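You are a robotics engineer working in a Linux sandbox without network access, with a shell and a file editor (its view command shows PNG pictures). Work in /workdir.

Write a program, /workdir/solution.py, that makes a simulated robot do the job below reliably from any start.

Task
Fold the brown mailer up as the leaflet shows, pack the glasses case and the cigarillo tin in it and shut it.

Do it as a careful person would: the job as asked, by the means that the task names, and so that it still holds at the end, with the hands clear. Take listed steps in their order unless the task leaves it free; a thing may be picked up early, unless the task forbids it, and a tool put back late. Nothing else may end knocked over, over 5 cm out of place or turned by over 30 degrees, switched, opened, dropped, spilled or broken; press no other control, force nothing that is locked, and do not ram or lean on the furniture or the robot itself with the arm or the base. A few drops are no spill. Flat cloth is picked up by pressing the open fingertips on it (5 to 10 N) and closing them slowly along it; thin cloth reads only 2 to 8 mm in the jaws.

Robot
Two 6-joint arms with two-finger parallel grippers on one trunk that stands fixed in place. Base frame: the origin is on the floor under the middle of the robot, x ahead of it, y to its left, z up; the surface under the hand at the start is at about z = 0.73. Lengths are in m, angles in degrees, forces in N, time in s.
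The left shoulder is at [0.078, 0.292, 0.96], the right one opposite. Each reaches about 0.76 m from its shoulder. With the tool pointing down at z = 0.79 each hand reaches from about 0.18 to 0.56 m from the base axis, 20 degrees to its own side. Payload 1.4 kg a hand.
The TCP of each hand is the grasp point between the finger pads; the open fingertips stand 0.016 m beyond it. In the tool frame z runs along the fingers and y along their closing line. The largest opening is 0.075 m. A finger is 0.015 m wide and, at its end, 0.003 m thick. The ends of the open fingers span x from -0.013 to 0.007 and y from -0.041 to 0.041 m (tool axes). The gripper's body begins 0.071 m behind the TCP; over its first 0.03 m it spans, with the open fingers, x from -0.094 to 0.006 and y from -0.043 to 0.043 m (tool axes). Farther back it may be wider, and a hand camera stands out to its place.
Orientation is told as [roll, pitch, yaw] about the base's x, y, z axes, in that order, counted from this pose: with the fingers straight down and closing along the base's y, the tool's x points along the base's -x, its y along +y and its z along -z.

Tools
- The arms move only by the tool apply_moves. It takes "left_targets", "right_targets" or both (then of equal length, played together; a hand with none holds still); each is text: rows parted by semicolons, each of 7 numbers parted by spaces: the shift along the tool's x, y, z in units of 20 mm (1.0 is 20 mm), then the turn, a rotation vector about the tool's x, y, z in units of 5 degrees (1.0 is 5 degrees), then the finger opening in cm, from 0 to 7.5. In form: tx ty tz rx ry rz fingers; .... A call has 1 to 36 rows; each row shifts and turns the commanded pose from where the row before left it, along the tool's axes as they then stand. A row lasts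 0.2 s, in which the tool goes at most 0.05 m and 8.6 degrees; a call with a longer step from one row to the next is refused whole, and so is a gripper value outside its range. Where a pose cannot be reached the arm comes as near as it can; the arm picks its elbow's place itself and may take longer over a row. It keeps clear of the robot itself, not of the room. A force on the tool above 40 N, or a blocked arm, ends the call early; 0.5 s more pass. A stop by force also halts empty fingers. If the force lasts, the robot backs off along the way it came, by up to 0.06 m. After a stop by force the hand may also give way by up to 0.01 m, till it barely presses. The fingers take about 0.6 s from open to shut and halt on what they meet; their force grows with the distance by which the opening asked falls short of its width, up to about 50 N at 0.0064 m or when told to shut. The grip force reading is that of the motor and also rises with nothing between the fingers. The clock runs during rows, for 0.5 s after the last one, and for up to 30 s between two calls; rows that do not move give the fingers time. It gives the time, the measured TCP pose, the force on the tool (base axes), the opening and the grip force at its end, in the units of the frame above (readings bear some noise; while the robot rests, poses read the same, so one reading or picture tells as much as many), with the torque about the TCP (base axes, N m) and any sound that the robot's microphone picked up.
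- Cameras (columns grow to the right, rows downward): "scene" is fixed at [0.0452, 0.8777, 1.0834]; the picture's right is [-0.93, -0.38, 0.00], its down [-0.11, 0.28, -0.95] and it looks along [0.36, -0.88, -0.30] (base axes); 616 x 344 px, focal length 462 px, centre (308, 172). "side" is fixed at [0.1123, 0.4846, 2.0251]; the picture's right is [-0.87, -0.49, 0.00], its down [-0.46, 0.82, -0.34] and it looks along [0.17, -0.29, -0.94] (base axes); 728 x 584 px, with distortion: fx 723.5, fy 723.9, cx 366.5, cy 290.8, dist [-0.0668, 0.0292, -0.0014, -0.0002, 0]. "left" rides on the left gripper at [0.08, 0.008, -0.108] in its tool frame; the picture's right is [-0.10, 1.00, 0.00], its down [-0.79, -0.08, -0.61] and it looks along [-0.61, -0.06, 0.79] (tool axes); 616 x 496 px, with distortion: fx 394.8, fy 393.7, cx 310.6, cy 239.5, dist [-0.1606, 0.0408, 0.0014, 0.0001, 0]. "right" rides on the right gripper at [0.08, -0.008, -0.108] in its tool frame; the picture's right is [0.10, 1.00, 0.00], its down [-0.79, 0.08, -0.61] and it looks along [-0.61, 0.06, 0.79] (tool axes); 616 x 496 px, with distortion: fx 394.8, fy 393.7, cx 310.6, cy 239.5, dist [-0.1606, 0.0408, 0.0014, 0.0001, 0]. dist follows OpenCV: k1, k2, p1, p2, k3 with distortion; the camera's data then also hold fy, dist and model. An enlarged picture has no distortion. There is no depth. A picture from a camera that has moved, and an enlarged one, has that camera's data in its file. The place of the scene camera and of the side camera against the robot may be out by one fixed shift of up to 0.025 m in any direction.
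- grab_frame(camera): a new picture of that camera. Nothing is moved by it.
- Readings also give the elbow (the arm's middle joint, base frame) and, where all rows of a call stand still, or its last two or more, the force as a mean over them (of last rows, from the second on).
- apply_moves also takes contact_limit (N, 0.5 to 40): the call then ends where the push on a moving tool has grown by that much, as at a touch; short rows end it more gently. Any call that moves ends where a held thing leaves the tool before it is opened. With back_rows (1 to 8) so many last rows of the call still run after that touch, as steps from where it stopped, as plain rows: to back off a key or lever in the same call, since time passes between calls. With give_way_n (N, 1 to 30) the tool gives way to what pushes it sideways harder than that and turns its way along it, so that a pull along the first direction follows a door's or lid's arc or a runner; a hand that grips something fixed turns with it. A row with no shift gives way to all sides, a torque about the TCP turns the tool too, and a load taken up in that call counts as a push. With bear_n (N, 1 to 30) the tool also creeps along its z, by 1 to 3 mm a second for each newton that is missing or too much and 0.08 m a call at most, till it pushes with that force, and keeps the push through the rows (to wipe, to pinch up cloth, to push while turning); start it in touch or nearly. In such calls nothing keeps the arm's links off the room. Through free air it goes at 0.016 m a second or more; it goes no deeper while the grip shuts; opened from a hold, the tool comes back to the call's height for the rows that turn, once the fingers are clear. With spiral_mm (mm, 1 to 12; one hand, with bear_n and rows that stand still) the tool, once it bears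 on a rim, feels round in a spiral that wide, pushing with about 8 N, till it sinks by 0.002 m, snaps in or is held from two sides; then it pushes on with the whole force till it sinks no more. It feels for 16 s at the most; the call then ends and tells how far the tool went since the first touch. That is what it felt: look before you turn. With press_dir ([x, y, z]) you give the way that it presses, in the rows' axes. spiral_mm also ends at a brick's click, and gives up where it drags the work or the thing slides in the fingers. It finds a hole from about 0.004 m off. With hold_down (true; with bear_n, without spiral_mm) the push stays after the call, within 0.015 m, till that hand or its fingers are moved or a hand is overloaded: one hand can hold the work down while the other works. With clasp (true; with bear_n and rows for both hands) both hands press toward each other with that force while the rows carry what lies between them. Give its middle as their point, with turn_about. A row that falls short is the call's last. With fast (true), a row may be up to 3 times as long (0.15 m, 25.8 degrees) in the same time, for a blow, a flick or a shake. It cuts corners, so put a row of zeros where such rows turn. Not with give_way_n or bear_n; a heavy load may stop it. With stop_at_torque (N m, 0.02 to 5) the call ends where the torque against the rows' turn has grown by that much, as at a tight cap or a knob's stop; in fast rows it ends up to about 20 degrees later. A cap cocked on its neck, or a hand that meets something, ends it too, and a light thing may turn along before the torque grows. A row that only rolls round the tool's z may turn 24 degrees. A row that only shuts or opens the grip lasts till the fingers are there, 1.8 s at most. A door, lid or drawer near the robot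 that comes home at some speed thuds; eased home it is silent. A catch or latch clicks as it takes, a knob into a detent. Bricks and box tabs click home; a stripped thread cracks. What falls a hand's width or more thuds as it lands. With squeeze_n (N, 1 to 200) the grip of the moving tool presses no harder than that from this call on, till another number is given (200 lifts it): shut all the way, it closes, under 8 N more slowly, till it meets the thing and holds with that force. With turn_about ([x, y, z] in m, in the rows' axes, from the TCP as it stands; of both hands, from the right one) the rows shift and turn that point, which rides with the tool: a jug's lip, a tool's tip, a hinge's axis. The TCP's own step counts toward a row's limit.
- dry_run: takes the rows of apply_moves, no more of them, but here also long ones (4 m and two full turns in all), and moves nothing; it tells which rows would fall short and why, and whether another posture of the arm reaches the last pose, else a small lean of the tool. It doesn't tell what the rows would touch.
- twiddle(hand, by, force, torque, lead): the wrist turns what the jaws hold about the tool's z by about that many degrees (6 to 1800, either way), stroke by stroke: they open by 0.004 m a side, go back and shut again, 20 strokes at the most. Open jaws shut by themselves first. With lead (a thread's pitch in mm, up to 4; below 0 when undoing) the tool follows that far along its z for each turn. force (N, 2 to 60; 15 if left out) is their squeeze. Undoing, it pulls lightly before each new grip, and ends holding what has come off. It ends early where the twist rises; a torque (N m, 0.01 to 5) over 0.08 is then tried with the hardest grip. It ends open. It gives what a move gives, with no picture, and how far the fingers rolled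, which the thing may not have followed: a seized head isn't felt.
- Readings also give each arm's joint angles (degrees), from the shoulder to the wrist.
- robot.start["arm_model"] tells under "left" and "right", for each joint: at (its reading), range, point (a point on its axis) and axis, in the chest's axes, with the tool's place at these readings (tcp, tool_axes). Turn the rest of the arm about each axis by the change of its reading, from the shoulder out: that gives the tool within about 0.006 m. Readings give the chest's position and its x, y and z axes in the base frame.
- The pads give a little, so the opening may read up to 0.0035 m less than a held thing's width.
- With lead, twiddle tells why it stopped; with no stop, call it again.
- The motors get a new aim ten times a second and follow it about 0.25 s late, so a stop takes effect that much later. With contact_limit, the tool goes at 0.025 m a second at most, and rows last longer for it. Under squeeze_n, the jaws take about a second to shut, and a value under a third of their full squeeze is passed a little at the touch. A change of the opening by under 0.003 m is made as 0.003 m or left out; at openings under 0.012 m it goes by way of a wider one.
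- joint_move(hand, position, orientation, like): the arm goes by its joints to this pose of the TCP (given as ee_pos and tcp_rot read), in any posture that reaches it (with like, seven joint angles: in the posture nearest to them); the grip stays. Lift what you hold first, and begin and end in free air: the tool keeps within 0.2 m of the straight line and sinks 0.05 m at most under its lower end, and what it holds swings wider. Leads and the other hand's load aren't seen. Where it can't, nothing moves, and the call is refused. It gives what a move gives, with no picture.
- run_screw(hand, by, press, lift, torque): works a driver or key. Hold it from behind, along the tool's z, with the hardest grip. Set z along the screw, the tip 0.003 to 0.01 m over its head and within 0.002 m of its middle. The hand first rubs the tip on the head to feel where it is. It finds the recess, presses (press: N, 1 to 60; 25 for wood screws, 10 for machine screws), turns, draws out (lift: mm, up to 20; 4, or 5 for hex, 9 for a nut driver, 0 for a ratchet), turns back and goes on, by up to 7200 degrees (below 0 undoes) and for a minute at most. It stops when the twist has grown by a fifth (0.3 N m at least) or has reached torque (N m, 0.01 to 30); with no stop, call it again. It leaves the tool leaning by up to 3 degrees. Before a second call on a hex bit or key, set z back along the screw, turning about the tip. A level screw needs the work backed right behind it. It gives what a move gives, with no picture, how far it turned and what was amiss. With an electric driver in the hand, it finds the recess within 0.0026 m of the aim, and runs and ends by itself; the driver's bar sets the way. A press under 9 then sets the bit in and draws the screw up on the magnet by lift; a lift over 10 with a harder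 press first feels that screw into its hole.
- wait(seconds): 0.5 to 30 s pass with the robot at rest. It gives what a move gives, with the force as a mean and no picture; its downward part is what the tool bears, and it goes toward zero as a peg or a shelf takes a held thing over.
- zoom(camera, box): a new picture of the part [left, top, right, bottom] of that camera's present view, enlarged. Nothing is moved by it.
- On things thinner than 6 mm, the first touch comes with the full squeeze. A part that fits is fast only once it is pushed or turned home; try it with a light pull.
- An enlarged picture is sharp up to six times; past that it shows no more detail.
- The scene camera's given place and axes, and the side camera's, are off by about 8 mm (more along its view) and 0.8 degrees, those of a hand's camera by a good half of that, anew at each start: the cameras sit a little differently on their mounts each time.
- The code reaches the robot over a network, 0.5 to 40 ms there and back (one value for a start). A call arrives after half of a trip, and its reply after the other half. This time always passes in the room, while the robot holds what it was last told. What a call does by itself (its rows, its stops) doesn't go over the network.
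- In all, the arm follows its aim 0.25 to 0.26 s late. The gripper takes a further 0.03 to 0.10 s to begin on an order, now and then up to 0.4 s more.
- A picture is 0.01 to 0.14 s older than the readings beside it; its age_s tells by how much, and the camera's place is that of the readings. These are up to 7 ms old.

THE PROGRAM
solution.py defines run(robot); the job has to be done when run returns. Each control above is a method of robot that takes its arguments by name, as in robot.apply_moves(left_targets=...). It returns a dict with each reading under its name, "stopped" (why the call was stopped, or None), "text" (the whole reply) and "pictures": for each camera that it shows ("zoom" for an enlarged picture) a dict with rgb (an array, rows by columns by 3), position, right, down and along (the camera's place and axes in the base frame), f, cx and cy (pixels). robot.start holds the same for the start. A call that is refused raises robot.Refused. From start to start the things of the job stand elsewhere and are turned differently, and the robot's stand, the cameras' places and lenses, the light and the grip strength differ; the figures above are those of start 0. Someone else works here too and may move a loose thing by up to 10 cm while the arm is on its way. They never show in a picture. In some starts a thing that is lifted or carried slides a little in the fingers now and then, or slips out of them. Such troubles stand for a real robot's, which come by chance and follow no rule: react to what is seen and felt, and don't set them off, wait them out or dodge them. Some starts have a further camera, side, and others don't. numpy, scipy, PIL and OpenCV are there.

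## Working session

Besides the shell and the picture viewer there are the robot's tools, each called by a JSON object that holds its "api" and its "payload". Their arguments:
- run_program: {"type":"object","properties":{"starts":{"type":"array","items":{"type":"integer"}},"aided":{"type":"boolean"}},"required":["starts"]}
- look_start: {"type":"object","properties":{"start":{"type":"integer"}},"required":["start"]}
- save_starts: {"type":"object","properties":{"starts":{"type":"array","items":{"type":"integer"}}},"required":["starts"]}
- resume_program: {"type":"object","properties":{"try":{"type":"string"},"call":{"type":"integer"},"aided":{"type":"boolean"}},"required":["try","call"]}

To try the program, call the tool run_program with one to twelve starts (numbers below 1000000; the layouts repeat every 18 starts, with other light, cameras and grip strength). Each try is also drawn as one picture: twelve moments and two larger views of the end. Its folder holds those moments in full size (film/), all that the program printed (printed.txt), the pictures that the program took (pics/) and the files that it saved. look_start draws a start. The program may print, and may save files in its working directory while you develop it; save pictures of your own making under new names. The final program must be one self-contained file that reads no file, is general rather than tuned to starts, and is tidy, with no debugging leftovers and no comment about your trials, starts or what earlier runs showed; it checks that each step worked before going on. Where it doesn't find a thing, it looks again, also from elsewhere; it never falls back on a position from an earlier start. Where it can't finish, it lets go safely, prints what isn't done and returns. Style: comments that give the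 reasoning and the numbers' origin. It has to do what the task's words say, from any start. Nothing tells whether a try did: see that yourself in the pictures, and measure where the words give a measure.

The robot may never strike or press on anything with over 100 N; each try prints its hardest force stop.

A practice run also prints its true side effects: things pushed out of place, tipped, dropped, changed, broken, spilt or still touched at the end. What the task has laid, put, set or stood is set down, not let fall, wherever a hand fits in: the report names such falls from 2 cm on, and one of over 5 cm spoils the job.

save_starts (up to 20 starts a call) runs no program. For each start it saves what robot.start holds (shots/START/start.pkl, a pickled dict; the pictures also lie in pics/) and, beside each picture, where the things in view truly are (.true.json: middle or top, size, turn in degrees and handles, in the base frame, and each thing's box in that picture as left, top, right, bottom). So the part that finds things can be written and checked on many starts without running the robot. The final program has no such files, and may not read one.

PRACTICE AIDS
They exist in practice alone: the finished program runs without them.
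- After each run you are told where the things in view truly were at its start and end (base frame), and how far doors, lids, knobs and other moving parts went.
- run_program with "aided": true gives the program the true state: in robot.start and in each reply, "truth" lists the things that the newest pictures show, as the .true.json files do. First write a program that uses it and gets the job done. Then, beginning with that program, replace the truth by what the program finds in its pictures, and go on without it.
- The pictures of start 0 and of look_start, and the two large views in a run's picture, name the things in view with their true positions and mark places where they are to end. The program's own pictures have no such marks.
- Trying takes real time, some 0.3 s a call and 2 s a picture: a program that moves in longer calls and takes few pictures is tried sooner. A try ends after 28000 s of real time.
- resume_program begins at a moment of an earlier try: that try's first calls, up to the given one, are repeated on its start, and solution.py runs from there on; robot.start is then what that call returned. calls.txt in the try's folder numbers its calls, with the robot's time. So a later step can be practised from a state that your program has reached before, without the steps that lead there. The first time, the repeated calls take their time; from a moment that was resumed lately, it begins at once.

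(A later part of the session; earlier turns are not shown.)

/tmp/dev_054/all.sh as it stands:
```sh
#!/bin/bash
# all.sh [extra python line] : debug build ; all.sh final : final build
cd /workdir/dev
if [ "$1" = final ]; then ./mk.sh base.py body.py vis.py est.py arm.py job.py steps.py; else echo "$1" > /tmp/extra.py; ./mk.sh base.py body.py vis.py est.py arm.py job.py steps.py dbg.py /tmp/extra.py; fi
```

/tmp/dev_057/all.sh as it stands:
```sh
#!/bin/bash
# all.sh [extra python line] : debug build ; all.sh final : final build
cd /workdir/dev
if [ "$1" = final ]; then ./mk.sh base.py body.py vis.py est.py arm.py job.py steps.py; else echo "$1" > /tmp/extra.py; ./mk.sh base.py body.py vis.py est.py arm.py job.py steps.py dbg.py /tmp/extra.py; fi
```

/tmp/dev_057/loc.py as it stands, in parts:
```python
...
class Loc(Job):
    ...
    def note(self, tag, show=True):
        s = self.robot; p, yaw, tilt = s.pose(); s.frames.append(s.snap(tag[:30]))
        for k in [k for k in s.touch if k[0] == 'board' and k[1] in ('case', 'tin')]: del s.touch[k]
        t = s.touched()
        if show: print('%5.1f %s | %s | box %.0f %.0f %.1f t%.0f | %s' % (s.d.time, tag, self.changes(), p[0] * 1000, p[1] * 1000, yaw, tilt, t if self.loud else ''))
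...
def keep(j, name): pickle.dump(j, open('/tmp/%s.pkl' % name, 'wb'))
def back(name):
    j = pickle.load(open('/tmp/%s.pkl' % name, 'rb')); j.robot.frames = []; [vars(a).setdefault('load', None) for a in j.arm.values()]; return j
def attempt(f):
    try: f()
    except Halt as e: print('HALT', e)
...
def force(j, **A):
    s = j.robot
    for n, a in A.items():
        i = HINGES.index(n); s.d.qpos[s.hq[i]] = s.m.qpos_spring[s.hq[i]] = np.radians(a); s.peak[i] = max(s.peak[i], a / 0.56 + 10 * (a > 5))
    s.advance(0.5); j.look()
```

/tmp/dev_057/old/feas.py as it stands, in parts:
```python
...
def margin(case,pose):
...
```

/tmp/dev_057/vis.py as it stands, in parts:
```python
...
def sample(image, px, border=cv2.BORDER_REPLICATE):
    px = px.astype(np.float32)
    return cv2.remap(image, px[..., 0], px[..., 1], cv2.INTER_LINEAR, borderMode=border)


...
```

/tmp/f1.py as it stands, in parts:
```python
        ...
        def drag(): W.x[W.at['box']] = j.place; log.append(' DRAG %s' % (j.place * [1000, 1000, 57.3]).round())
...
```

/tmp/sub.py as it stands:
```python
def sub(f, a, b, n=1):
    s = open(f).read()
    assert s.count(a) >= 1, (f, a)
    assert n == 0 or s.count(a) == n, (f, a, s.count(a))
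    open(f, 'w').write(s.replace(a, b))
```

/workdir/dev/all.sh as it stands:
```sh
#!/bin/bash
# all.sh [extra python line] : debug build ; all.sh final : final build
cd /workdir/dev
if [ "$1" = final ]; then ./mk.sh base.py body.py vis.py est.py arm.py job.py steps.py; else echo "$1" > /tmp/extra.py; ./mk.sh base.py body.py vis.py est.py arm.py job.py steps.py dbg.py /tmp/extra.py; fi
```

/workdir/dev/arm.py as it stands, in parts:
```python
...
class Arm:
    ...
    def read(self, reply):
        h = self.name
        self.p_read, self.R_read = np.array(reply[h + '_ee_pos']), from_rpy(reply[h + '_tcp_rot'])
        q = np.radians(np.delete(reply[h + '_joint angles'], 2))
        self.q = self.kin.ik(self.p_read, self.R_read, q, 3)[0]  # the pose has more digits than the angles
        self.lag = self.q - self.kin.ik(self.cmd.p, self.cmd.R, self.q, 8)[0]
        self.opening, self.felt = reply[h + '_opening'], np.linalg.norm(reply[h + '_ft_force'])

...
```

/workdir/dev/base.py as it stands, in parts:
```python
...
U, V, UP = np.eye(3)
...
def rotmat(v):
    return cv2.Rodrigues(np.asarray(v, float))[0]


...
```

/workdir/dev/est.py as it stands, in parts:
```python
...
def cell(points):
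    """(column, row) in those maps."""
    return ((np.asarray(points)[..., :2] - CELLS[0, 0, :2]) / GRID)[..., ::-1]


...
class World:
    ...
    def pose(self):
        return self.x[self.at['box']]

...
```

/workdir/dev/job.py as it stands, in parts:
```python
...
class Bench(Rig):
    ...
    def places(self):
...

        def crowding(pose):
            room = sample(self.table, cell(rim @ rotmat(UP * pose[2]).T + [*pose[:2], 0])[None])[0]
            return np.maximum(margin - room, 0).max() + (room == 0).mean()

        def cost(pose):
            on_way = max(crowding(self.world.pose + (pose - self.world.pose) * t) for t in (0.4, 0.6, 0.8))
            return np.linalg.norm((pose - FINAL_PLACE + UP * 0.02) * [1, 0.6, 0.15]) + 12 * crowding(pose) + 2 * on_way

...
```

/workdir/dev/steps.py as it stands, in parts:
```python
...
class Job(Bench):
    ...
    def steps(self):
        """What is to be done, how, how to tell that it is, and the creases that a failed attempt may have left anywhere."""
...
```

View /workdir/pics/a.png

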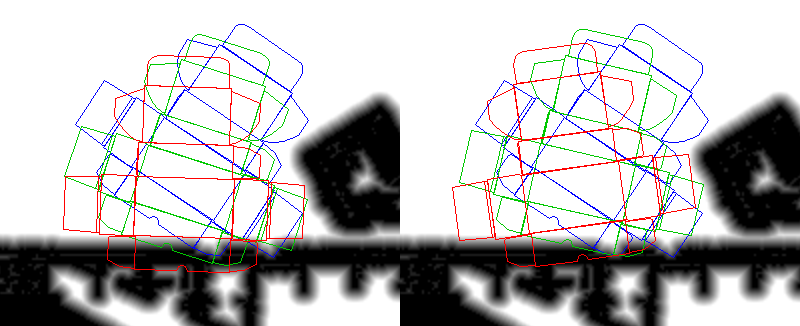

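```bash
cd /workdir/dev; cat > /tmp/e4.py <<'EOF'
exec(open('/tmp/sub.py').read())
sub('job.py','''        def crowding(pose):
            room = sample(self.table, cell(rim @ rotmat(UP * pose[2]).T + [*pose[:2], 0])[None])[0]
            return np.maximum(margin - room, 0).max() + (room == 0).mean()

        def cost(pose):
            on_way = max(crowding(self.world.pose + (pose - self.world.pose) * t) for t in (0.4, 0.6, 0.8))
''','''        def crowding(pose, part=slice(None)):
            room = sample(self.table, cell(rim[part] @ rotmat(UP * pose[2]).T + [*pose[:2], 0])[None])[0]
            return np.maximum(margin[part] - room, 0).max() + (room == 0).mean()

        def cost(pose):
            """On the way, the near half may pass over the table's edge."""
            on_way = max(crowding(self.world.pose + (pose - self.world.pose) * t, rim[:, 0] > 0) for t in (0.4, 0.6, 0.8))
''')
EOF
python3 /tmp/e4.py; python3 /tmp/f1.py 057_start17 057_start11 054_start11 057_start1 057_start9 057_start5 | cut -c1-200
cat t2.py; (TAG=1 START=2 timeout 550 python3 t2.py 0 11 > /tmp/l1.txt 2>&1; tail -30 /tmp/l1.txt | cut -c1-200)
```

```text
057_start17 0.5s [385. 180.  -2.] | bearR 15 | front 5 | fearL 15 (0,0,0) | sideL 15 | fearR 15 (15,62,0) | sideR 15 | back 15
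057_start11 0.5s [330. 170.  -2.] | bearR 15 | DRAG [330. 210. -16.] front 5 5s | fearL 15 (15,0,0) | sideL 15 | DRAG [330. 170.  -2.] fearR 8 (0,62,7) 3s | sideR 15 | back 9
054_start11 0.5s [330. 190. -11.] | bearR 15 | DRAG [330. 220. -16.] front 5 1s | fearL 15 (15,0,0) | sideL 15 | DRAG [330. 150.  -2.] fearR 8 (0,62,7) 3s | sideR 15 | back 7
057_start1 0.5s [350. 270.  -2.] | bearR 15 | front 4 | fearL 15 (0,0,0) | sideL 15 | DRAG [345. 260.   8.] fearR 15 (15,62,7) 4s | sideR 15 | back 15
057_start9 0.6s [380. 240.  -2.] | bearR 15 | front 5 | fearL 15 (0,0,0) | sideL 15 | fearR 15 (15,62,7) | sideR 15 | back 15
057_start5 0.6s [380. 170.  -2.] | bearR 15 | front 5 | fearL 15 (0,0,0) | sideL 15 | fearR 15 (15,62,0) | sideR 15 | back 15
exec(open('/workdir/dev/loc.py').read())
import os
k0=int(sys.argv[1]); k1=int(sys.argv[2]); tag=os.environ.get('TAG','a')
j=Loc(Sim(int(os.environ.get('START',2)),seed=int(os.environ.get('SEED',0)),err=float(os.environ.get('ERR',0))),float(os.environ.get('ERR',0))) if k0==0 else back('%s%d'%(tag,k0)); s=j.robot
j.loud=len(sys.argv)>3; j.foot=float(os.environ.get('FOOT',0))
def go():
    for k,st in list(enumerate(j.steps()))[k0:k1]:
        t=time.time(); j.attempt(*st); j.note('%d %s (%.0fs)'%(k,st[0],time.time()-t)); keep(j,'%s%d'%(tag,k+1))
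attempt(go)
s.film((s.frames+[s.snap()])[-12:],half=0.22)
  5.7 0 find the mailer (1s) |  | box 346 140 -16.0 t0 | 
 36.2 1 fold the left back ear (6s) | bearL=87 | box 346 140 -16.2 t0 | 
 54.8 2 slide the mailer within reach (7s) |  | box 381 170 -2.1 t0 | 
 87.0 3 fold the right back ear (8s) | bearR=88 | box 381 170 -1.8 t0 | 
127.6 4 raise the front wall (10s) | front=92 fearL=-14 fearR=-36 | box 396 172 -3.1 t0 | 
153.5 5 fold the left front ear (7s) | fearL=87 | box 397 172 -3.0 t0 | 
HALT it does not stay
```

```bash
cd /workdir/dev; cat t7.py | head -16; grep -n "def keep\|def back" -A5 loc.py
```

```text
exec(open('/workdir/dev/loc.py').read())
import os, multiprocessing as mp
def one(k):
    j=back('pre' if os.environ.get('PRE') else 'a16'); s=j.robot; rng=np.random.default_rng(k); s.rng=rng; j.loud=False; j.err=1
    if k:
        mu=rng.uniform(.4,.6)
        for g in range(s.m.ngeom):
            if s.gname[g]=='table' or s.gname[g] in NAMES: s.m.geom_friction[g,0]=mu
        for h in HANDS: s.off[h]=np.radians([0.2,0.2,0.25,0.4,0.4,0.8])*rng.normal(size=6)
        s.k0=s.k0*rng.uniform(.8,1.2)*rng.uniform(.9,1.1,len(s.k0))
    if not os.environ.get('PRE'): force(j,front=90,back=89.5); s.k0[[0,1]]*=30; s.peak[[0,1]]=20
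    j.look(); p0=s.pose()[0].copy(); rec=[]; fr=[]; con=[]
    def adv(T,aim=None):
        Sim.advance(s,T,aim); A=s.angles(); rec.append((A['lid'],A['flap'],(s.pose()[0]-p0)[0]*1000,s.pose()[1])); fr.append(s.snap('%.0f %.0f %.0f'%rec[-1][:3])); con.append(fvec(j,os.environ.get('CON','zzz')))
    s.advance=adv
    try: j.shut('left')
47:def keep(j, name): pickle.dump(j, open('/tmp/%s.pkl' % name, 'wb'))
48:def back(name):
49-    j = pickle.load(open('/tmp/%s.pkl' % name, 'rb')); j.robot.frames = []; [vars(a).setdefault('load', None) for a in j.arm.values()]; return j
50-def attempt(f):
51-    try: f()
52-    except Halt as e: print('HALT', e)
53-def why(j, h, ways, other=None):
```

```bash
cd /workdir/dev; grep -n "def force" -A8 loc.py; cat > t8.py <<'EOF'
exec(open('/workdir/dev/loc.py').read())
j=back('16'); s=j.robot; j.loud=False
force(j,outerL=23,topL=40,innerL=5); j.place=j.place+[-.03,.03,0]
def go():
    j.drag()
    for k,st in list(enumerate(j.steps()))[7:12]:
        t=time.time(); j.attempt(*st); j.note('%d %s (%.0fs)'%(k,st[0],time.time()-t)); keep(j,'1%d'%(k+1))
attempt(go)
EOF
timeout 550 python3 t8.py 2>&1 | tail -12 | cut -c1-200
```

```text
81:def force(j, **A):
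82-    s = j.robot
83-    for n, a in A.items():
84-        i = HINGES.index(n); s.d.qpos[s.hq[i]] = s.m.qpos_spring[s.hq[i]] = np.radians(a); s.peak[i] = max(s.peak[i], a / 0.56 + 10 * (a > 5))
85-    s.advance(0.5); j.look()
196.7 7 fold the right front ear (7s) | outerL=22 topL=40 innerL=5 fearR=86 | box 349 198 -0.5 t0 | 
HALT it does not stay
```

```bash
cd /workdir/dev; cat > t8.py <<'EOF'
exec(open('/workdir/dev/loc.py').read())
j=back('18'); s=j.robot; j.loud=False
force(j,outerR=48,topR=53,innerR=6)
def go():
    for k,st in list(enumerate(j.steps()))[9:11]:
        t=time.time(); j.attempt(*st); j.note('%d %s (%.0fs)'%(k,st[0],time.time()-t)); keep(j,'1%d'%(k+1))
attempt(go); j.note('end')
EOF
timeout 550 python3 t8.py 2>&1 | tail -12 | cut -c1-200; ./all.sh 'FIX=False'; python3 -c "import ast;ast.parse(open('/workdir/solution.py').read())"
```

```text
285.4 9 raise the back wall and roll the right side (20s) | back=83 lid=-8 fearR=90 bearR=90 outerR=89 topR=87 innerR=83 | box 372 168 3.8 t0 | 
316.9 10 roll the left side (7s) | fearL=90 bearL=90 outerL=89 topL=84 innerL=85 | box 353 171 7.5 t0 | 
316.9 end |  | box 353 171 7.5 t0 | 
```

{"api": "run_program", "payload": {"starts": [0,1,4,6,7,9,10,11,12,14,15,17], "aided": true}}

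```text
start 0: the program ran to its end; ended at 533 s after 355 calls; force stops 0; side effects: none; picture: runs/058_start0/film.png
truly, at the start (base frame, m): brown mailer middle [0.273, 0.217, 0.731], turned -105.0 degrees; glasses case middle [0.31, -0.233, 0.748], turned -9.0 degrees; brown mailer inside top [0.277, 0.216, 0.733], turned -105.0 degrees; cigarillo tin middle [0.324, -0.147, 0.747], turned -9.0 degrees; brown mailer right inner wall middle [0.219, 0.017, 0.731], turned to 0.0 degrees (shut 90.0, open 0.0); brown mailer right wall top middle [0.229, 0.053, 0.731], turned to 0.0 degrees (shut 90.0, open 0.0); brown mailer right outer wall middle [0.239, 0.089, 0.731], turned to -0.0 degrees (shut 90.0, open 0.0); brown mailer right back ear middle [0.33, 0.076, 0.731], turned to 0.0 degrees (shut 90.0, open 0.0); brown mailer back wall middle [0.363, 0.193, 0.731], turned to -0.0 degrees (shut 90.0, open 0.0); grey parts board middle [0.317, -0.191, 0.734], turned -9.0 degrees; brown mailer front wall middle [0.184, 0.241, 0.731], turned to 0.0 degrees (shut 90.0, open 0.0); brown mailer right lid wing middle [0.422, 0.06, 0.731], turned to 0.0 degrees (shut 90.0, open 0.0); brown mailer right front ear middle [0.153, 0.124, 0.731], turned to -0.0 degrees (shut 90.0, open 0.0); brown mailer left outer wall middle [0.308, 0.345, 0.731], turned to -0.0 degrees (shut 90.0, open 0.0); brown mailer left back ear middle [0.394, 0.31, 0.731], turned to 0.0 degrees (shut 90.0, open 0.0); brown mailer lid middle [0.451, 0.169, 0.731], turned to -0.0 degrees (shut 90.0, open 0.0)
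truly, at the end (base frame, m): brown mailer middle [0.375, 0.169, 0.731], turned -85.0 degrees; glasses case middle [0.31, -0.233, 0.748], turned -9.0 degrees; brown mailer inside top [0.379, 0.17, 0.733], turned -85.0 degrees; cigarillo tin middle [0.324, -0.147, 0.747], turned -9.0 degrees; brown mailer left lid wing middle [0.425, 0.287, 0.857], turned to 0.0 degrees (shut 90.0, open 0.0); brown mailer left wall top middle [0.367, 0.264, 0.8], turned to 89.0 degrees (shut 90.0, open 0.0); grey parts board middle [0.317, -0.191, 0.734], turned -9.0 degrees; brown mailer left front ear middle [0.334, 0.261, 0.765], turned to 89.5 degrees (shut 90.0, open 0.0); brown mailer left outer wall middle [0.366, 0.267, 0.766], turned to 89.6 degrees (shut 90.0, open 0.0); brown mailer left inner wall middle [0.367, 0.26, 0.766], turned to 90.4 degrees (shut 90.0, open 0.0); brown mailer left back ear middle [0.399, 0.267, 0.764], turned to 89.5 degrees (shut 90.0, open 0.0); brown mailer tuck flap middle [0.437, 0.175, 0.945], turned to -0.0 degrees (shut 90.0, open 0.0); brown mailer lid middle [0.436, 0.175, 0.857], turned to -0.4 degrees (shut 90.0, open 0.0); brown mailer front wall middle [0.316, 0.164, 0.765], turned to 89.0 degrees (shut 90.0, open 0.0); brown mailer back wall middle [0.435, 0.175, 0.766], turned to 89.4 degrees (shut 90.0, open 0.0); brown mailer right lid wing middle [0.446, 0.063, 0.857], turned to -0.0 degrees (shut 90.0, open 0.0)
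truly, parts that move: brown mailer right inner wall turns from 90 (shut) to 0 (open) degrees: 0 at the start, 0 to 109 on the way, 91.3 at the end; brown mailer right wall top turns from 90 (shut) to 0 (open) degrees: 0 at the start, 0 to 99.7 on the way, 88.1 at the end; brown mailer right outer wall turns from 90 (shut) to 0 (open) degrees: -0 at the start, -0 to 90.4 on the way, 89.6 at the end; brown mailer right back ear turns from 90 (shut) to 0 (open) degrees: 0 at the start, 0 to 157 on the way, 89.5 at the end; brown mailer back wall turns from 90 (shut) to 0 (open) degrees: -0 at the start, -0.4 to 90.2 on the way, 89.4 at the end; brown mailer front wall turns from 90 (shut) to 0 (open) degrees: 0 at the start, 0 to 149.7 on the way, 89 at the end; brown mailer right lid wing turns from 90 (shut) to 0 (open) degrees: 0 at the start, 0 to 0 on the way, -0 at the end; brown mailer right front ear turns from 90 (shut) to 0 (open) degrees: -0 at the start, -38.9 to 153.2 on the way, 89.5 at the end
509.0 #333 TROUBLE the right arm has no room to work
515.3 #339 TROUBLE the right arm has no room to work
520.1 #345 TROUBLE the right arm has no room to work
Not done: pack the glasses case (the right arm has no room to work).
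END 533 s

start 1: the program ran to its end; ended at 437 s after 298 calls; force stops 0; side effects: none; picture: runs/058_start1/film.png
truly, at the start (base frame, m): brown mailer middle [0.31, 0.297, 0.731], turned -62.0 degrees; glasses case middle [0.345, -0.119, 0.748], turned 66.0 degrees; brown mailer inside top [0.313, 0.299, 0.733], turned -62.0 degrees; cigarillo tin middle [0.265, -0.083, 0.747], turned 66.0 degrees; brown mailer back wall middle [0.392, 0.341, 0.731], turned to -0.0 degrees (shut 90.0, open 0.0); brown mailer right front ear middle [0.287, 0.146, 0.731], turned to -0.0 degrees (shut 90.0, open 0.0); brown mailer left back ear middle [0.333, 0.447, 0.731], turned to 0.0 degrees (shut 90.0, open 0.0); brown mailer left outer wall middle [0.247, 0.413, 0.731], turned to -0.0 degrees (shut 90.0, open 0.0); brown mailer lid middle [0.472, 0.384, 0.731], turned to -0.0 degrees (shut 90.0, open 0.0); grey parts board middle [0.306, -0.101, 0.734], turned 66.0 degrees; brown mailer right back ear middle [0.448, 0.233, 0.731], turned to 0.0 degrees (shut 90.0, open 0.0); brown mailer front wall middle [0.228, 0.253, 0.731], turned to 0.0 degrees (shut 90.0, open 0.0); brown mailer left lid wing middle [0.419, 0.483, 0.731], turned to 0.0 degrees (shut 90.0, open 0.0); brown mailer right inner wall middle [0.408, 0.115, 0.731], turned to 0.0 degrees (shut 90.0, open 0.0); brown mailer left wall top middle [0.229, 0.446, 0.731], turned to 0.0 degrees (shut 90.0, open 0.0); brown mailer right outer wall middle [0.373, 0.18, 0.731], turned to -0.0 degrees (shut 90.0, open 0.0)
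truly, at the end (base frame, m): brown mailer middle [0.349, 0.261, 0.731], turned -82.0 degrees; glasses case middle [0.345, -0.119, 0.748], turned 66.0 degrees; brown mailer inside top [0.353, 0.262, 0.733], turned -82.0 degrees; cigarillo tin middle [0.265, -0.083, 0.747], turned 66.0 degrees; brown mailer left inner wall middle [0.325, 0.438, 0.793], turned to 6.9 degrees (shut 90.0, open 0.0); brown mailer left wall top middle [0.327, 0.423, 0.76], turned to 38.2 degrees (shut 90.0, open 0.0); brown mailer left front ear middle [0.302, 0.353, 0.765], turned to 85.3 degrees (shut 90.0, open 0.0); brown mailer left outer wall middle [0.331, 0.39, 0.744], turned to 21.7 degrees (shut 90.0, open 0.0); brown mailer left back ear middle [0.427, 0.37, 0.758], turned to 85.2 degrees (shut 90.0, open 0.0); brown mailer front wall middle [0.289, 0.253, 0.765], turned to 87.7 degrees (shut 90.0, open 0.0); grey parts board middle [0.306, -0.101, 0.734], turned 66.0 degrees; brown mailer back wall middle [0.441, 0.274, 0.731], turned to -0.0 degrees (shut 90.0, open 0.0); brown mailer left lid wing middle [0.517, 0.397, 0.732], turned to 0.0 degrees (shut 90.0, open 0.0); brown mailer right front ear middle [0.299, 0.133, 0.764], turned to -13.1 degrees (shut 90.0, open 0.0); brown mailer right back ear middle [0.453, 0.179, 0.758], turned to 88.4 degrees (shut 90.0, open 0.0); brown mailer lid middle [0.532, 0.286, 0.732], turned to 0.0 degrees (shut 90.0, open 0.0)
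truly, parts that move: brown mailer back wall turns from 90 (shut) to 0 (open) degrees: -0 at the start, -0.2 to 0.3 on the way, -0 at the end; brown mailer right front ear turns from 90 (shut) to 0 (open) degrees: -0 at the start, -28.9 to 0.5 on the way, -13.1 at the end; brown mailer left back ear turns from 90 (shut) to 0 (open) degrees: 0 at the start, 0 to 151 on the way, 85.2 at the end; brown mailer left outer wall turns from 90 (shut) to 0 (open) degrees: -0 at the start, -0 to 47 on the way, 21.7 at the end; brown mailer lid turns from 90 (shut) to 0 (open) degrees: -0 at the start, -0 to 0.2 on the way, 0 at the end; brown mailer right back ear turns from 90 (shut) to 0 (open) degrees: 0 at the start, 0 to 156.7 on the way, 88.4 at the end; brown mailer front wall turns from 90 (shut) to 0 (open) degrees: 0 at the start, 0 to 147.4 on the way, 87.7 at the end; brown mailer left lid wing turns from 90 (shut) to 0 (open) degrees: 0 at the start, 0 to 0 on the way, 0 at the end
168.9 #120 TROUBLE the panel did not come up
359.5 #241 TROUBLE the right arm cannot reach [0.3 0.1 0.8]
380.5 #258 TROUBLE the right arm cannot reach [0.3 0.1 0.8]
401.4 #275 TROUBLE the right arm cannot reach [0.3 0.1 0.8]
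Not done: fold the right front ear (the right arm cannot reach [0.3 0.2 0.8]).
END 437 s

start 4: the program ran to its end; ended at 910 s after 563 calls; force stops 0; side effects: none; picture: runs/058_start4/film.png
truly, at the start (base frame, m): brown mailer middle [0.401, 0.142, 0.731], turned -122.0 degrees; glasses case middle [0.486, -0.202, 0.748], turned 176.0 degrees; brown mailer inside top [0.405, 0.14, 0.733], turned -122.0 degrees; cigarillo tin middle [0.479, -0.29, 0.747], turned 176.0 degrees; brown mailer right front ear middle [0.259, 0.088, 0.731], turned to -0.0 degrees (shut 90.0, open 0.0); brown mailer front wall middle [0.323, 0.191, 0.731], turned to 0.0 degrees (shut 90.0, open 0.0); brown mailer right outer wall middle [0.331, 0.029, 0.731], turned to -0.0 degrees (shut 90.0, open 0.0); brown mailer right wall top middle [0.311, -0.002, 0.731], turned to 0.0 degrees (shut 90.0, open 0.0); brown mailer right inner wall middle [0.292, -0.033, 0.731], turned to 0.0 degrees (shut 90.0, open 0.0); brown mailer right back ear middle [0.414, -0.01, 0.731], turned to 0.0 degrees (shut 90.0, open 0.0); brown mailer back wall middle [0.48, 0.092, 0.731], turned to -0.0 degrees (shut 90.0, open 0.0); brown mailer left front ear middle [0.388, 0.293, 0.731], turned to -0.0 degrees (shut 90.0, open 0.0); brown mailer left outer wall middle [0.472, 0.254, 0.731], turned to -0.0 degrees (shut 90.0, open 0.0); brown mailer left back ear middle [0.543, 0.196, 0.731], turned to 0.0 degrees (shut 90.0, open 0.0); brown mailer left wall top middle [0.491, 0.286, 0.731], turned to 0.0 degrees (shut 90.0, open 0.0); brown mailer right lid wing middle [0.498, -0.052, 0.731], turned to 0.0 degrees (shut 90.0, open 0.0)
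truly, at the end (base frame, m): brown mailer middle [0.38, 0.182, 0.731], turned -86.0 degrees; glasses case middle [0.376, 0.177, 0.743], turned -87.0 degrees; brown mailer inside top [0.384, 0.182, 0.733], turned -86.0 degrees; cigarillo tin middle [0.377, 0.158, 0.763], turned -88.0 degrees; brown mailer left lid wing middle [0.377, 0.265, 0.83], turned to 97.5 degrees (shut 90.0, open 0.0); brown mailer left wall top middle [0.374, 0.277, 0.8], turned to 89.5 degrees (shut 90.0, open 0.0); brown mailer left front ear middle [0.341, 0.274, 0.764], turned to 89.5 degrees (shut 90.0, open 0.0); brown mailer left outer wall middle [0.374, 0.28, 0.766], turned to 89.6 degrees (shut 90.0, open 0.0); brown mailer tuck flap middle [0.338, 0.179, 0.882], turned to 68.4 degrees (shut 90.0, open 0.0); brown mailer left inner wall middle [0.374, 0.273, 0.766], turned to 89.9 degrees (shut 90.0, open 0.0); brown mailer left back ear middle [0.406, 0.279, 0.764], turned to 89.5 degrees (shut 90.0, open 0.0); brown mailer lid middle [0.403, 0.183, 0.845], turned to 36.5 degrees (shut 90.0, open 0.0); grey parts board middle [0.482, -0.245, 0.734], turned 176.0 degrees; brown mailer front wall middle [0.321, 0.178, 0.765], turned to 89.4 degrees (shut 90.0, open 0.0); brown mailer back wall middle [0.438, 0.185, 0.766], turned to 91.0 degrees (shut 90.0, open 0.0); brown mailer right lid wing middle [0.388, 0.099, 0.83], turned to 100.2 degrees (shut 90.0, open 0.0)
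truly, parts that move: brown mailer right front ear turns from 90 (shut) to 0 (open) degrees: -0 at the start, -42.1 to 153.4 on the way, 89.5 at the end; brown mailer front wall turns from 90 (shut) to 0 (open) degrees: 0 at the start, 0 to 150.5 on the way, 89.4 at the end; brown mailer right outer wall turns from 90 (shut) to 0 (open) degrees: -0 at the start, -0 to 90.4 on the way, 89.6 at the end; brown mailer right wall top turns from 90 (shut) to 0 (open) degrees: 0 at the start, 0 to 99.2 on the way, 88.8 at the end; brown mailer right inner wall turns from 90 (shut) to 0 (open) degrees: 0 at the start, 0 to 109.6 on the way, 90.6 at the end; brown mailer right back ear turns from 90 (shut) to 0 (open) degrees: 0 at the start, 0 to 155.1 on the way, 89.5 at the end; brown mailer back wall turns from 90 (shut) to 0 (open) degrees: -0 at the start, -0.2 to 91.1 on the way, 91 at the end; brown mailer left front ear turns from 90 (shut) to 0 (open) degrees: -0 at the start, -37.3 to 153.5 on the way, 89.5 at the end
703.4 #456 TROUBLE the lid sprang open
766.5 #490 TROUBLE the lid sprang open
828.9 #523 TROUBLE the lid sprang open
Not done: shut the lid (the lid sprang open).
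END 910 s

start 6: the program ran to its end; ended at 931 s after 597 calls; force stops 0; side effects: none; picture: runs/058_start6/film.png
truly, at the start (base frame, m): brown mailer middle [0.341, 0.135, 0.731], turned -54.0 degrees; glasses case middle [0.458, -0.284, 0.748], turned 150.0 degrees; brown mailer inside top [0.344, 0.137, 0.733], turned -54.0 degrees; cigarillo tin middle [0.413, -0.36, 0.747], turned 150.0 degrees; brown mailer front wall middle [0.266, 0.081, 0.731], turned to 0.0 degrees (shut 90.0, open 0.0); brown mailer left front ear middle [0.196, 0.18, 0.731], turned to -0.0 degrees (shut 90.0, open 0.0); brown mailer right front ear middle [0.337, -0.017, 0.731], turned to -0.0 degrees (shut 90.0, open 0.0); brown mailer left outer wall middle [0.264, 0.242, 0.731], turned to -0.0 degrees (shut 90.0, open 0.0); brown mailer right outer wall middle [0.418, 0.027, 0.731], turned to -0.0 degrees (shut 90.0, open 0.0); brown mailer back wall middle [0.417, 0.189, 0.731], turned to -0.0 degrees (shut 90.0, open 0.0); brown mailer left wall top middle [0.242, 0.273, 0.731], turned to 0.0 degrees (shut 90.0, open 0.0); brown mailer right wall top middle [0.44, -0.003, 0.731], turned to 0.0 degrees (shut 90.0, open 0.0); brown mailer left back ear middle [0.345, 0.287, 0.731], turned to 0.0 degrees (shut 90.0, open 0.0); brown mailer left inner wall middle [0.22, 0.303, 0.731], turned to 0.0 degrees (shut 90.0, open 0.0); brown mailer right back ear middle [0.486, 0.09, 0.731], turned to 0.0 degrees (shut 90.0, open 0.0); brown mailer right inner wall middle [0.461, -0.033, 0.731], turned to 0.0 degrees (shut 90.0, open 0.0)
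truly, at the end (base frame, m): brown mailer middle [0.382, 0.165, 0.731], turned -88.0 degrees; brown mailer inside top [0.386, 0.165, 0.733], turned -88.0 degrees; cigarillo tin middle [0.381, 0.127, 0.768], turned -88.0 degrees; brown mailer left wall top middle [0.378, 0.26, 0.8], turned to 88.5 degrees (shut 90.0, open 0.0); brown mailer left lid wing middle [0.376, 0.249, 0.789], turned to 96.6 degrees (shut 90.0, open 0.0); brown mailer left front ear middle [0.345, 0.259, 0.765], turned to 89.5 degrees (shut 90.0, open 0.0); brown mailer left outer wall middle [0.378, 0.263, 0.766], turned to 89.6 degrees (shut 90.0, open 0.0); brown mailer left inner wall middle [0.378, 0.256, 0.766], turned to 90.9 degrees (shut 90.0, open 0.0); brown mailer left back ear middle [0.411, 0.261, 0.764], turned to 89.5 degrees (shut 90.0, open 0.0); grey parts board middle [0.436, -0.321, 0.734], turned 150.0 degrees; brown mailer tuck flap middle [0.328, 0.163, 0.797], turned to 99.7 degrees (shut 90.0, open 0.0); brown mailer lid middle [0.385, 0.165, 0.813], turned to 76.1 degrees (shut 90.0, open 0.0); brown mailer front wall middle [0.322, 0.163, 0.765], turned to 88.9 degrees (shut 90.0, open 0.0); brown mailer back wall middle [0.441, 0.167, 0.766], turned to 89.9 degrees (shut 90.0, open 0.0); brown mailer right wall top middle [0.386, 0.07, 0.8], turned to 83.6 degrees (shut 90.0, open 0.0); brown mailer right front ear middle [0.353, 0.069, 0.765], turned to 89.5 degrees (shut 90.0, open 0.0)
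truly, parts that move: brown mailer front wall turns from 90 (shut) to 0 (open) degrees: 0 at the start, 0 to 149.9 on the way, 88.9 at the end; brown mailer left front ear turns from 90 (shut) to 0 (open) degrees: -0 at the start, -35.2 to 152.7 on the way, 89.5 at the end; brown mailer right front ear turns from 90 (shut) to 0 (open) degrees: -0 at the start, -39.7 to 152.8 on the way, 89.5 at the end; brown mailer left outer wall turns from 90 (shut) to 0 (open) degrees: -0 at the start, -0 to 90.3 on the way, 89.6 at the end; brown mailer right outer wall turns from 90 (shut) to 0 (open) degrees: -0 at the start, -0 to 90.4 on the way, 89.6 at the end; brown mailer back wall turns from 90 (shut) to 0 (open) degrees: -0 at the start, -0.4 to 91.8 on the way, 89.9 at the end; brown mailer left wall top turns from 90 (shut) to 0 (open) degrees: 0 at the start, 0 to 92.9 on the way, 88.5 at the end; brown mailer right wall top turns from 90 (shut) to 0 (open) degrees: 0 at the start, -0.4 to 98.8 on the way, 83.6 at the end
167.7 #118 TROUBLE the panel did not come up
355.8 #242 TROUBLE the panel did not come up
759.5 #511 TROUBLE the lid sprang open
822.2 #545 TROUBLE the lid sprang open
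Not done: shut the lid (it does not stay).
END 931 s

start 7: the program ran to its end; ended at 762 s after 484 calls; force stops 0; side effects: none; picture: runs/058_start7/film.png
truly, at the start (base frame, m): brown mailer middle [0.35, 0.141, 0.731], turned -114.0 degrees; glasses case middle [0.42, -0.219, 0.748], turned -93.0 degrees; brown mailer inside top [0.354, 0.139, 0.733], turned -114.0 degrees; cigarillo tin middle [0.508, -0.224, 0.747], turned -93.0 degrees; brown mailer front wall middle [0.266, 0.179, 0.731], turned to 0.0 degrees (shut 90.0, open 0.0); brown mailer back wall middle [0.435, 0.103, 0.731], turned to -0.0 degrees (shut 90.0, open 0.0); brown mailer left outer wall middle [0.405, 0.262, 0.731], turned to -0.0 degrees (shut 90.0, open 0.0); brown mailer left front ear middle [0.317, 0.289, 0.731], turned to -0.0 degrees (shut 90.0, open 0.0); brown mailer left back ear middle [0.484, 0.214, 0.731], turned to 0.0 degrees (shut 90.0, open 0.0); brown mailer left wall top middle [0.42, 0.296, 0.731], turned to 0.0 degrees (shut 90.0, open 0.0); brown mailer right outer wall middle [0.296, 0.02, 0.731], turned to -0.0 degrees (shut 90.0, open 0.0); brown mailer right front ear middle [0.217, 0.068, 0.731], turned to -0.0 degrees (shut 90.0, open 0.0); brown mailer right back ear middle [0.384, -0.007, 0.731], turned to 0.0 degrees (shut 90.0, open 0.0); brown mailer left inner wall middle [0.435, 0.329, 0.731], turned to 0.0 degrees (shut 90.0, open 0.0); brown mailer lid middle [0.518, 0.065, 0.731], turned to -0.0 degrees (shut 90.0, open 0.0); brown mailer right wall top middle [0.28, -0.014, 0.731], turned to 0.0 degrees (shut 90.0, open 0.0)
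truly, at the end (base frame, m): brown mailer middle [0.376, 0.172, 0.731], turned -89.0 degrees; glasses case middle [0.373, 0.168, 0.743], turned -90.0 degrees; brown mailer inside top [0.38, 0.172, 0.733], turned -89.0 degrees; cigarillo tin middle [0.373, 0.172, 0.763], turned -91.0 degrees; brown mailer left wall top middle [0.375, 0.267, 0.8], turned to 87.8 degrees (shut 90.0, open 0.0); brown mailer left front ear middle [0.342, 0.267, 0.764], turned to 89.5 degrees (shut 90.0, open 0.0); brown mailer left outer wall middle [0.374, 0.27, 0.766], turned to 89.6 degrees (shut 90.0, open 0.0); brown mailer left inner wall middle [0.375, 0.263, 0.766], turned to 91.6 degrees (shut 90.0, open 0.0); brown mailer left lid wing middle [0.376, 0.256, 0.772], turned to 97.7 degrees (shut 90.0, open 0.0); brown mailer left back ear middle [0.407, 0.267, 0.764], turned to 89.5 degrees (shut 90.0, open 0.0); grey parts board middle [0.463, -0.221, 0.734], turned -93.0 degrees; brown mailer lid middle [0.376, 0.172, 0.797], turned to 91.4 degrees (shut 90.0, open 0.0); brown mailer front wall middle [0.316, 0.171, 0.765], turned to 89.3 degrees (shut 90.0, open 0.0); brown mailer tuck flap middle [0.319, 0.171, 0.764], turned to 88.2 degrees (shut 90.0, open 0.0); brown mailer back wall middle [0.434, 0.173, 0.766], turned to 90.8 degrees (shut 90.0, open 0.0); brown mailer right wall top middle [0.377, 0.077, 0.8], turned to 88.8 degrees (shut 90.0, open 0.0)
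truly, parts that move: brown mailer front wall turns from 90 (shut) to 0 (open) degrees: 0 at the start, 0 to 145.9 on the way, 89.3 at the end; brown mailer back wall turns from 90 (shut) to 0 (open) degrees: -0 at the start, -0 to 91.3 on the way, 90.8 at the end; brown mailer left outer wall turns from 90 (shut) to 0 (open) degrees: -0 at the start, -0 to 90.2 on the way, 89.6 at the end; brown mailer left front ear turns from 90 (shut) to 0 (open) degrees: -0 at the start, -21.3 to 152.9 on the way, 89.5 at the end; brown mailer left back ear turns from 90 (shut) to 0 (open) degrees: 0 at the start, 0 to 158.7 on the way, 89.5 at the end; brown mailer left wall top turns from 90 (shut) to 0 (open) degrees: 0 at the start, -0.1 to 98.3 on the way, 87.8 at the end; brown mailer right outer wall turns from 90 (shut) to 0 (open) degrees: -0 at the start, -0 to 90.4 on the way, 89.6 at the end; brown mailer right front ear turns from 90 (shut) to 0 (open) degrees: -0 at the start, -26.1 to 151.8 on the way, 89.5 at the end
END 762 s

start 9: the program ran to its end; ended at 382 s after 248 calls; force stops 0; side effects: none; picture: runs/058_start9/film.png
truly, at the start (base frame, m): brown mailer middle [0.404, 0.283, 0.731], turned -102.0 degrees; glasses case middle [0.397, -0.123, 0.748], turned -107.0 degrees; brown mailer inside top [0.408, 0.282, 0.733], turned -102.0 degrees; cigarillo tin middle [0.481, -0.149, 0.747], turned -107.0 degrees; brown mailer front wall middle [0.313, 0.302, 0.731], turned to 0.0 degrees (shut 90.0, open 0.0); brown mailer right front ear middle [0.289, 0.184, 0.731], turned to -0.0 degrees (shut 90.0, open 0.0); brown mailer right outer wall middle [0.376, 0.153, 0.731], turned to -0.0 degrees (shut 90.0, open 0.0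); brown mailer right wall top middle [0.368, 0.117, 0.731], turned to 0.0 degrees (shut 90.0, open 0.0); brown mailer left front ear middle [0.34, 0.421, 0.731], turned to -0.0 degrees (shut 90.0, open 0.0); brown mailer right inner wall middle [0.36, 0.081, 0.731], turned to 0.0 degrees (shut 90.0, open 0.0); brown mailer back wall middle [0.495, 0.263, 0.731], turned to -0.0 degrees (shut 90.0, open 0.0); brown mailer left outer wall middle [0.432, 0.412, 0.731], turned to -0.0 degrees (shut 90.0, open 0.0); brown mailer right back ear middle [0.468, 0.145, 0.731], turned to 0.0 degrees (shut 90.0, open 0.0); brown mailer left wall top middle [0.44, 0.449, 0.731], turned to 0.0 degrees (shut 90.0, open 0.0); brown mailer left back ear middle [0.519, 0.382, 0.731], turned to 0.0 degrees (shut 90.0, open 0.0); brown mailer left inner wall middle [0.448, 0.485, 0.731], turned to 0.0 degrees (shut 90.0, open 0.0)
truly, at the end (base frame, m): brown mailer middle [0.386, 0.245, 0.732], turned -92.0 degrees; glasses case middle [0.397, -0.123, 0.748], turned -107.0 degrees; brown mailer inside top [0.39, 0.245, 0.733], turned -92.0 degrees; cigarillo tin middle [0.481, -0.149, 0.747], turned -107.0 degrees; brown mailer left inner wall middle [0.391, 0.421, 0.801], turned to 7.1 degrees (shut 90.0, open 0.0); brown mailer left wall top middle [0.391, 0.405, 0.768], turned to 29.3 degrees (shut 90.0, open 0.0); brown mailer left front ear middle [0.354, 0.344, 0.766], turned to 85.1 degrees (shut 90.0, open 0.0); brown mailer left outer wall middle [0.39, 0.374, 0.748], turned to 29.0 degrees (shut 90.0, open 0.0); brown mailer front wall middle [0.325, 0.247, 0.765], turned to 86.8 degrees (shut 90.0, open 0.0); brown mailer left back ear middle [0.48, 0.338, 0.758], turned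 to 89.1 degrees (shut 90.0, open 0.0); grey parts board middle [0.438, -0.135, 0.734], turned -107.0 degrees; brown mailer back wall middle [0.479, 0.242, 0.732], turned to -0.0 degrees (shut 90.0, open 0.0); brown mailer right front ear middle [0.315, 0.127, 0.764], turned to -12.7 degrees (shut 90.0, open 0.0); brown mailer left lid wing middle [0.574, 0.352, 0.732], turned to 0.0 degrees (shut 90.0, open 0.0); brown mailer right inner wall middle [0.379, 0.039, 0.732], turned to -0.0 degrees (shut 90.0, open 0.0); brown mailer right back ear middle [0.474, 0.147, 0.758], turned to 89.7 degrees (shut 90.0, open 0.0)
truly, parts that move: brown mailer front wall turns from 90 (shut) to 0 (open) degrees: 0 at the start, 0 to 146.7 on the way, 86.8 at the end; brown mailer right front ear turns from 90 (shut) to 0 (open) degrees: -0 at the start, -27.9 to -0 on the way, -12.7 at the end; brown mailer right outer wall turns from 90 (shut) to 0 (open) degrees: -0 at the start, -0 to -0 on the way, 0 at the end; brown mailer right wall top turns from 90 (shut) to 0 (open) degrees: 0 at the start, 0 to 0 on the way, -0 at the end; brown mailer left front ear turns from 90 (shut) to 0 (open) degrees: -0 at the start, -22.7 to 151.8 on the way, 85.1 at the end; brown mailer right inner wall turns from 90 (shut) to 0 (open) degrees: 0 at the start, 0 to 0 on the way, -0 at the end; brown mailer back wall turns from 90 (shut) to 0 (open) degrees: -0 at the start, -0.3 to 0.2 on the way, -0 at the end; brown mailer left outer wall turns from 90 (shut) to 0 (open) degrees: -0 at the start, -0 to 59.1 on the way, 29 at the end
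300.8 #191 TROUBLE the right arm cannot reach [0.4 0.1 0.8]
322.7 #208 TROUBLE the right arm cannot reach [0.4 0.1 0.8]
344.6 #225 TROUBLE the right arm cannot reach [0.4 0.1 0.8]
Not done: fold the right front ear (the right arm cannot reach [0.4 0.1 0.8]).
END 382 s

start 10: the program ran to its end; ended at 778 s after 515 calls; force stops 0; side effects: none; picture: runs/058_start10/film.png
truly, at the start (base frame, m): brown mailer middle [0.325, 0.233, 0.731], turned -101.0 degrees; glasses case middle [0.433, -0.188, 0.748], turned -106.0 degrees; brown mailer inside top [0.329, 0.232, 0.733], turned -101.0 degrees; cigarillo tin middle [0.518, -0.212, 0.747], turned -106.0 degrees; brown mailer right outer wall middle [0.299, 0.103, 0.731], turned to -0.0 degrees (shut 90.0, open 0.0); brown mailer right wall top middle [0.292, 0.066, 0.731], turned to 0.0 degrees (shut 90.0, open 0.0); brown mailer right front ear middle [0.211, 0.132, 0.731], turned to -0.0 degrees (shut 90.0, open 0.0); brown mailer right back ear middle [0.391, 0.096, 0.731], turned to 0.0 degrees (shut 90.0, open 0.0); brown mailer right inner wall middle [0.285, 0.03, 0.731], turned to 0.0 degrees (shut 90.0, open 0.0); brown mailer front wall middle [0.234, 0.251, 0.731], turned to 0.0 degrees (shut 90.0, open 0.0); brown mailer back wall middle [0.416, 0.215, 0.731], turned to -0.0 degrees (shut 90.0, open 0.0); brown mailer right lid wing middle [0.484, 0.087, 0.731], turned to 0.0 degrees (shut 90.0, open 0.0); brown mailer lid middle [0.506, 0.197, 0.731], turned to -0.0 degrees (shut 90.0, open 0.0); brown mailer left outer wall middle [0.351, 0.363, 0.731], turned to -0.0 degrees (shut 90.0, open 0.0); brown mailer left front ear middle [0.258, 0.37, 0.731], turned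 to -0.0 degrees (shut 90.0, open 0.0); brown mailer left back ear middle [0.438, 0.334, 0.731], turned to 0.0 degrees (shut 90.0, open 0.0)
truly, at the end (base frame, m): brown mailer middle [0.373, 0.166, 0.731], turned -90.0 degrees; glasses case middle [0.369, 0.16, 0.743], turned -91.0 degrees; cigarillo tin middle [0.369, 0.169, 0.763], turned -91.0 degrees; brown mailer left wall top middle [0.372, 0.261, 0.8], turned to 84.1 degrees (shut 90.0, open 0.0); brown mailer left front ear middle [0.339, 0.261, 0.764], turned to 89.5 degrees (shut 90.0, open 0.0); brown mailer left outer wall middle [0.372, 0.264, 0.766], turned to 89.6 degrees (shut 90.0, open 0.0); brown mailer left inner wall middle [0.372, 0.257, 0.767], turned to 95.3 degrees (shut 90.0, open 0.0); brown mailer left lid wing middle [0.374, 0.249, 0.772], turned to 97.7 degrees (shut 90.0, open 0.0); brown mailer left back ear middle [0.405, 0.261, 0.764], turned to 89.5 degrees (shut 90.0, open 0.0); grey parts board middle [0.474, -0.2, 0.734], turned -106.0 degrees; brown mailer lid middle [0.373, 0.166, 0.797], turned to 91.4 degrees (shut 90.0, open 0.0); brown mailer front wall middle [0.313, 0.165, 0.765], turned to 89.3 degrees (shut 90.0, open 0.0); brown mailer tuck flap middle [0.316, 0.165, 0.764], turned to 88.2 degrees (shut 90.0, open 0.0); brown mailer back wall middle [0.431, 0.166, 0.766], turned to 90.8 degrees (shut 90.0, open 0.0); brown mailer right wall top middle [0.373, 0.07, 0.8], turned to 86.1 degrees (shut 90.0, open 0.0); brown mailer right front ear middle [0.34, 0.07, 0.764], turned to 89.5 degrees (shut 90.0, open 0.0)
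truly, parts that move: brown mailer right outer wall turns from 90 (shut) to 0 (open) degrees: -0 at the start, -0 to 90.4 on the way, 89.6 at the end; brown mailer right wall top turns from 90 (shut) to 0 (open) degrees: 0 at the start, 0 to 100.1 on the way, 86.1 at the end; brown mailer right front ear turns from 90 (shut) to 0 (open) degrees: -0 at the start, -37.9 to 152.8 on the way, 89.5 at the end; brown mailer right back ear turns from 90 (shut) to 0 (open) degrees: 0 at the start, 0 to 158 on the way, 89.5 at the end; brown mailer right inner wall turns from 90 (shut) to 0 (open) degrees: 0 at the start, 0 to 105.9 on the way, 93.3 at the end; brown mailer front wall turns from 90 (shut) to 0 (open) degrees: 0 at the start, 0 to 149.4 on the way, 89.3 at the end; brown mailer back wall turns from 90 (shut) to 0 (open) degrees: -0 at the start, -0.4 to 91.1 on the way, 90.8 at the end; brown mailer right lid wing turns from 90 (shut) to 0 (open) degrees: 0 at the start, 0 to 172 on the way, 97.7 at the end
247.4 #167 TROUBLE the panel did not come up
END 778 s

start 11: the program ran to its end; ended at 631 s after 409 calls; force stops 0; side effects: none; picture: runs/058_start11/film.png
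truly, at the start (base frame, m): brown mailer middle [0.306, 0.027, 0.731], turned -104.0 degrees; glasses case middle [0.404, -0.417, 0.748], turned -29.0 degrees; brown mailer inside top [0.31, 0.026, 0.733], turned -104.0 degrees; cigarillo tin middle [0.446, -0.34, 0.747], turned -29.0 degrees; grey parts board middle [0.424, -0.38, 0.734], turned -29.0 degrees; brown mailer front wall middle [0.216, 0.049, 0.731], turned to 0.0 degrees (shut 90.0, open 0.0); brown mailer back wall middle [0.397, 0.005, 0.731], turned to -0.0 degrees (shut 90.0, open 0.0); brown mailer right inner wall middle [0.258, -0.174, 0.731], turned to 0.0 degrees (shut 90.0, open 0.0); brown mailer left outer wall middle [0.338, 0.156, 0.731], turned to -0.0 degrees (shut 90.0, open 0.0); brown mailer left front ear middle [0.246, 0.166, 0.731], turned to -0.0 degrees (shut 90.0, open 0.0); brown mailer right outer wall middle [0.275, -0.102, 0.731], turned to -0.0 degrees (shut 90.0, open 0.0); brown mailer right front ear middle [0.189, -0.069, 0.731], turned to -0.0 degrees (shut 90.0, open 0.0); brown mailer right back ear middle [0.367, -0.113, 0.731], turned to 0.0 degrees (shut 90.0, open 0.0); brown mailer right wall top middle [0.266, -0.138, 0.731], turned to 0.0 degrees (shut 90.0, open 0.0); brown mailer left wall top middle [0.347, 0.192, 0.731], turned to 0.0 degrees (shut 90.0, open 0.0); brown mailer left back ear middle [0.424, 0.123, 0.731], turned to 0.0 degrees (shut 90.0, open 0.0)
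truly, at the end (base frame, m): brown mailer middle [0.328, 0.196, 0.746], turned -86.0 degrees; glasses case middle [0.404, -0.417, 0.748], turned -29.0 degrees; brown mailer inside top [0.332, 0.196, 0.747], turned -86.0 degrees; cigarillo tin middle [0.446, -0.34, 0.747], turned -29.0 degrees; brown mailer left inner wall middle [0.332, 0.376, 0.805], turned to 7.2 degrees (shut 90.0, open 0.0); brown mailer left wall top middle [0.325, 0.36, 0.773], turned to 35.3 degrees (shut 90.0, open 0.0); brown mailer left front ear middle [0.292, 0.292, 0.792], turned to 84.5 degrees (shut 90.0, open 0.0); brown mailer left outer wall middle [0.323, 0.326, 0.758], turned to 21.8 degrees (shut 90.0, open 0.0); brown mailer left back ear middle [0.412, 0.299, 0.758], turned to 85.5 degrees (shut 90.0, open 0.0); brown mailer front wall middle [0.272, 0.193, 0.794], turned to 77.9 degrees (shut 90.0, open 0.0); grey parts board middle [0.424, -0.38, 0.734], turned -29.0 degrees; brown mailer left lid wing middle [0.504, 0.32, 0.732], turned to 0.4 degrees (shut 90.0, open 0.0); brown mailer back wall middle [0.419, 0.202, 0.732], turned to 14.3 degrees (shut 90.0, open 0.0); brown mailer right inner wall middle [0.358, 0.063, 0.831], turned to 10.6 degrees (shut 90.0, open 0.0); brown mailer right wall top middle [0.35, 0.052, 0.797], turned to 49.5 degrees (shut 90.0, open 0.0); brown mailer right front ear middle [0.304, 0.097, 0.792], turned to 84.8 degrees (shut 90.0, open 0.0)
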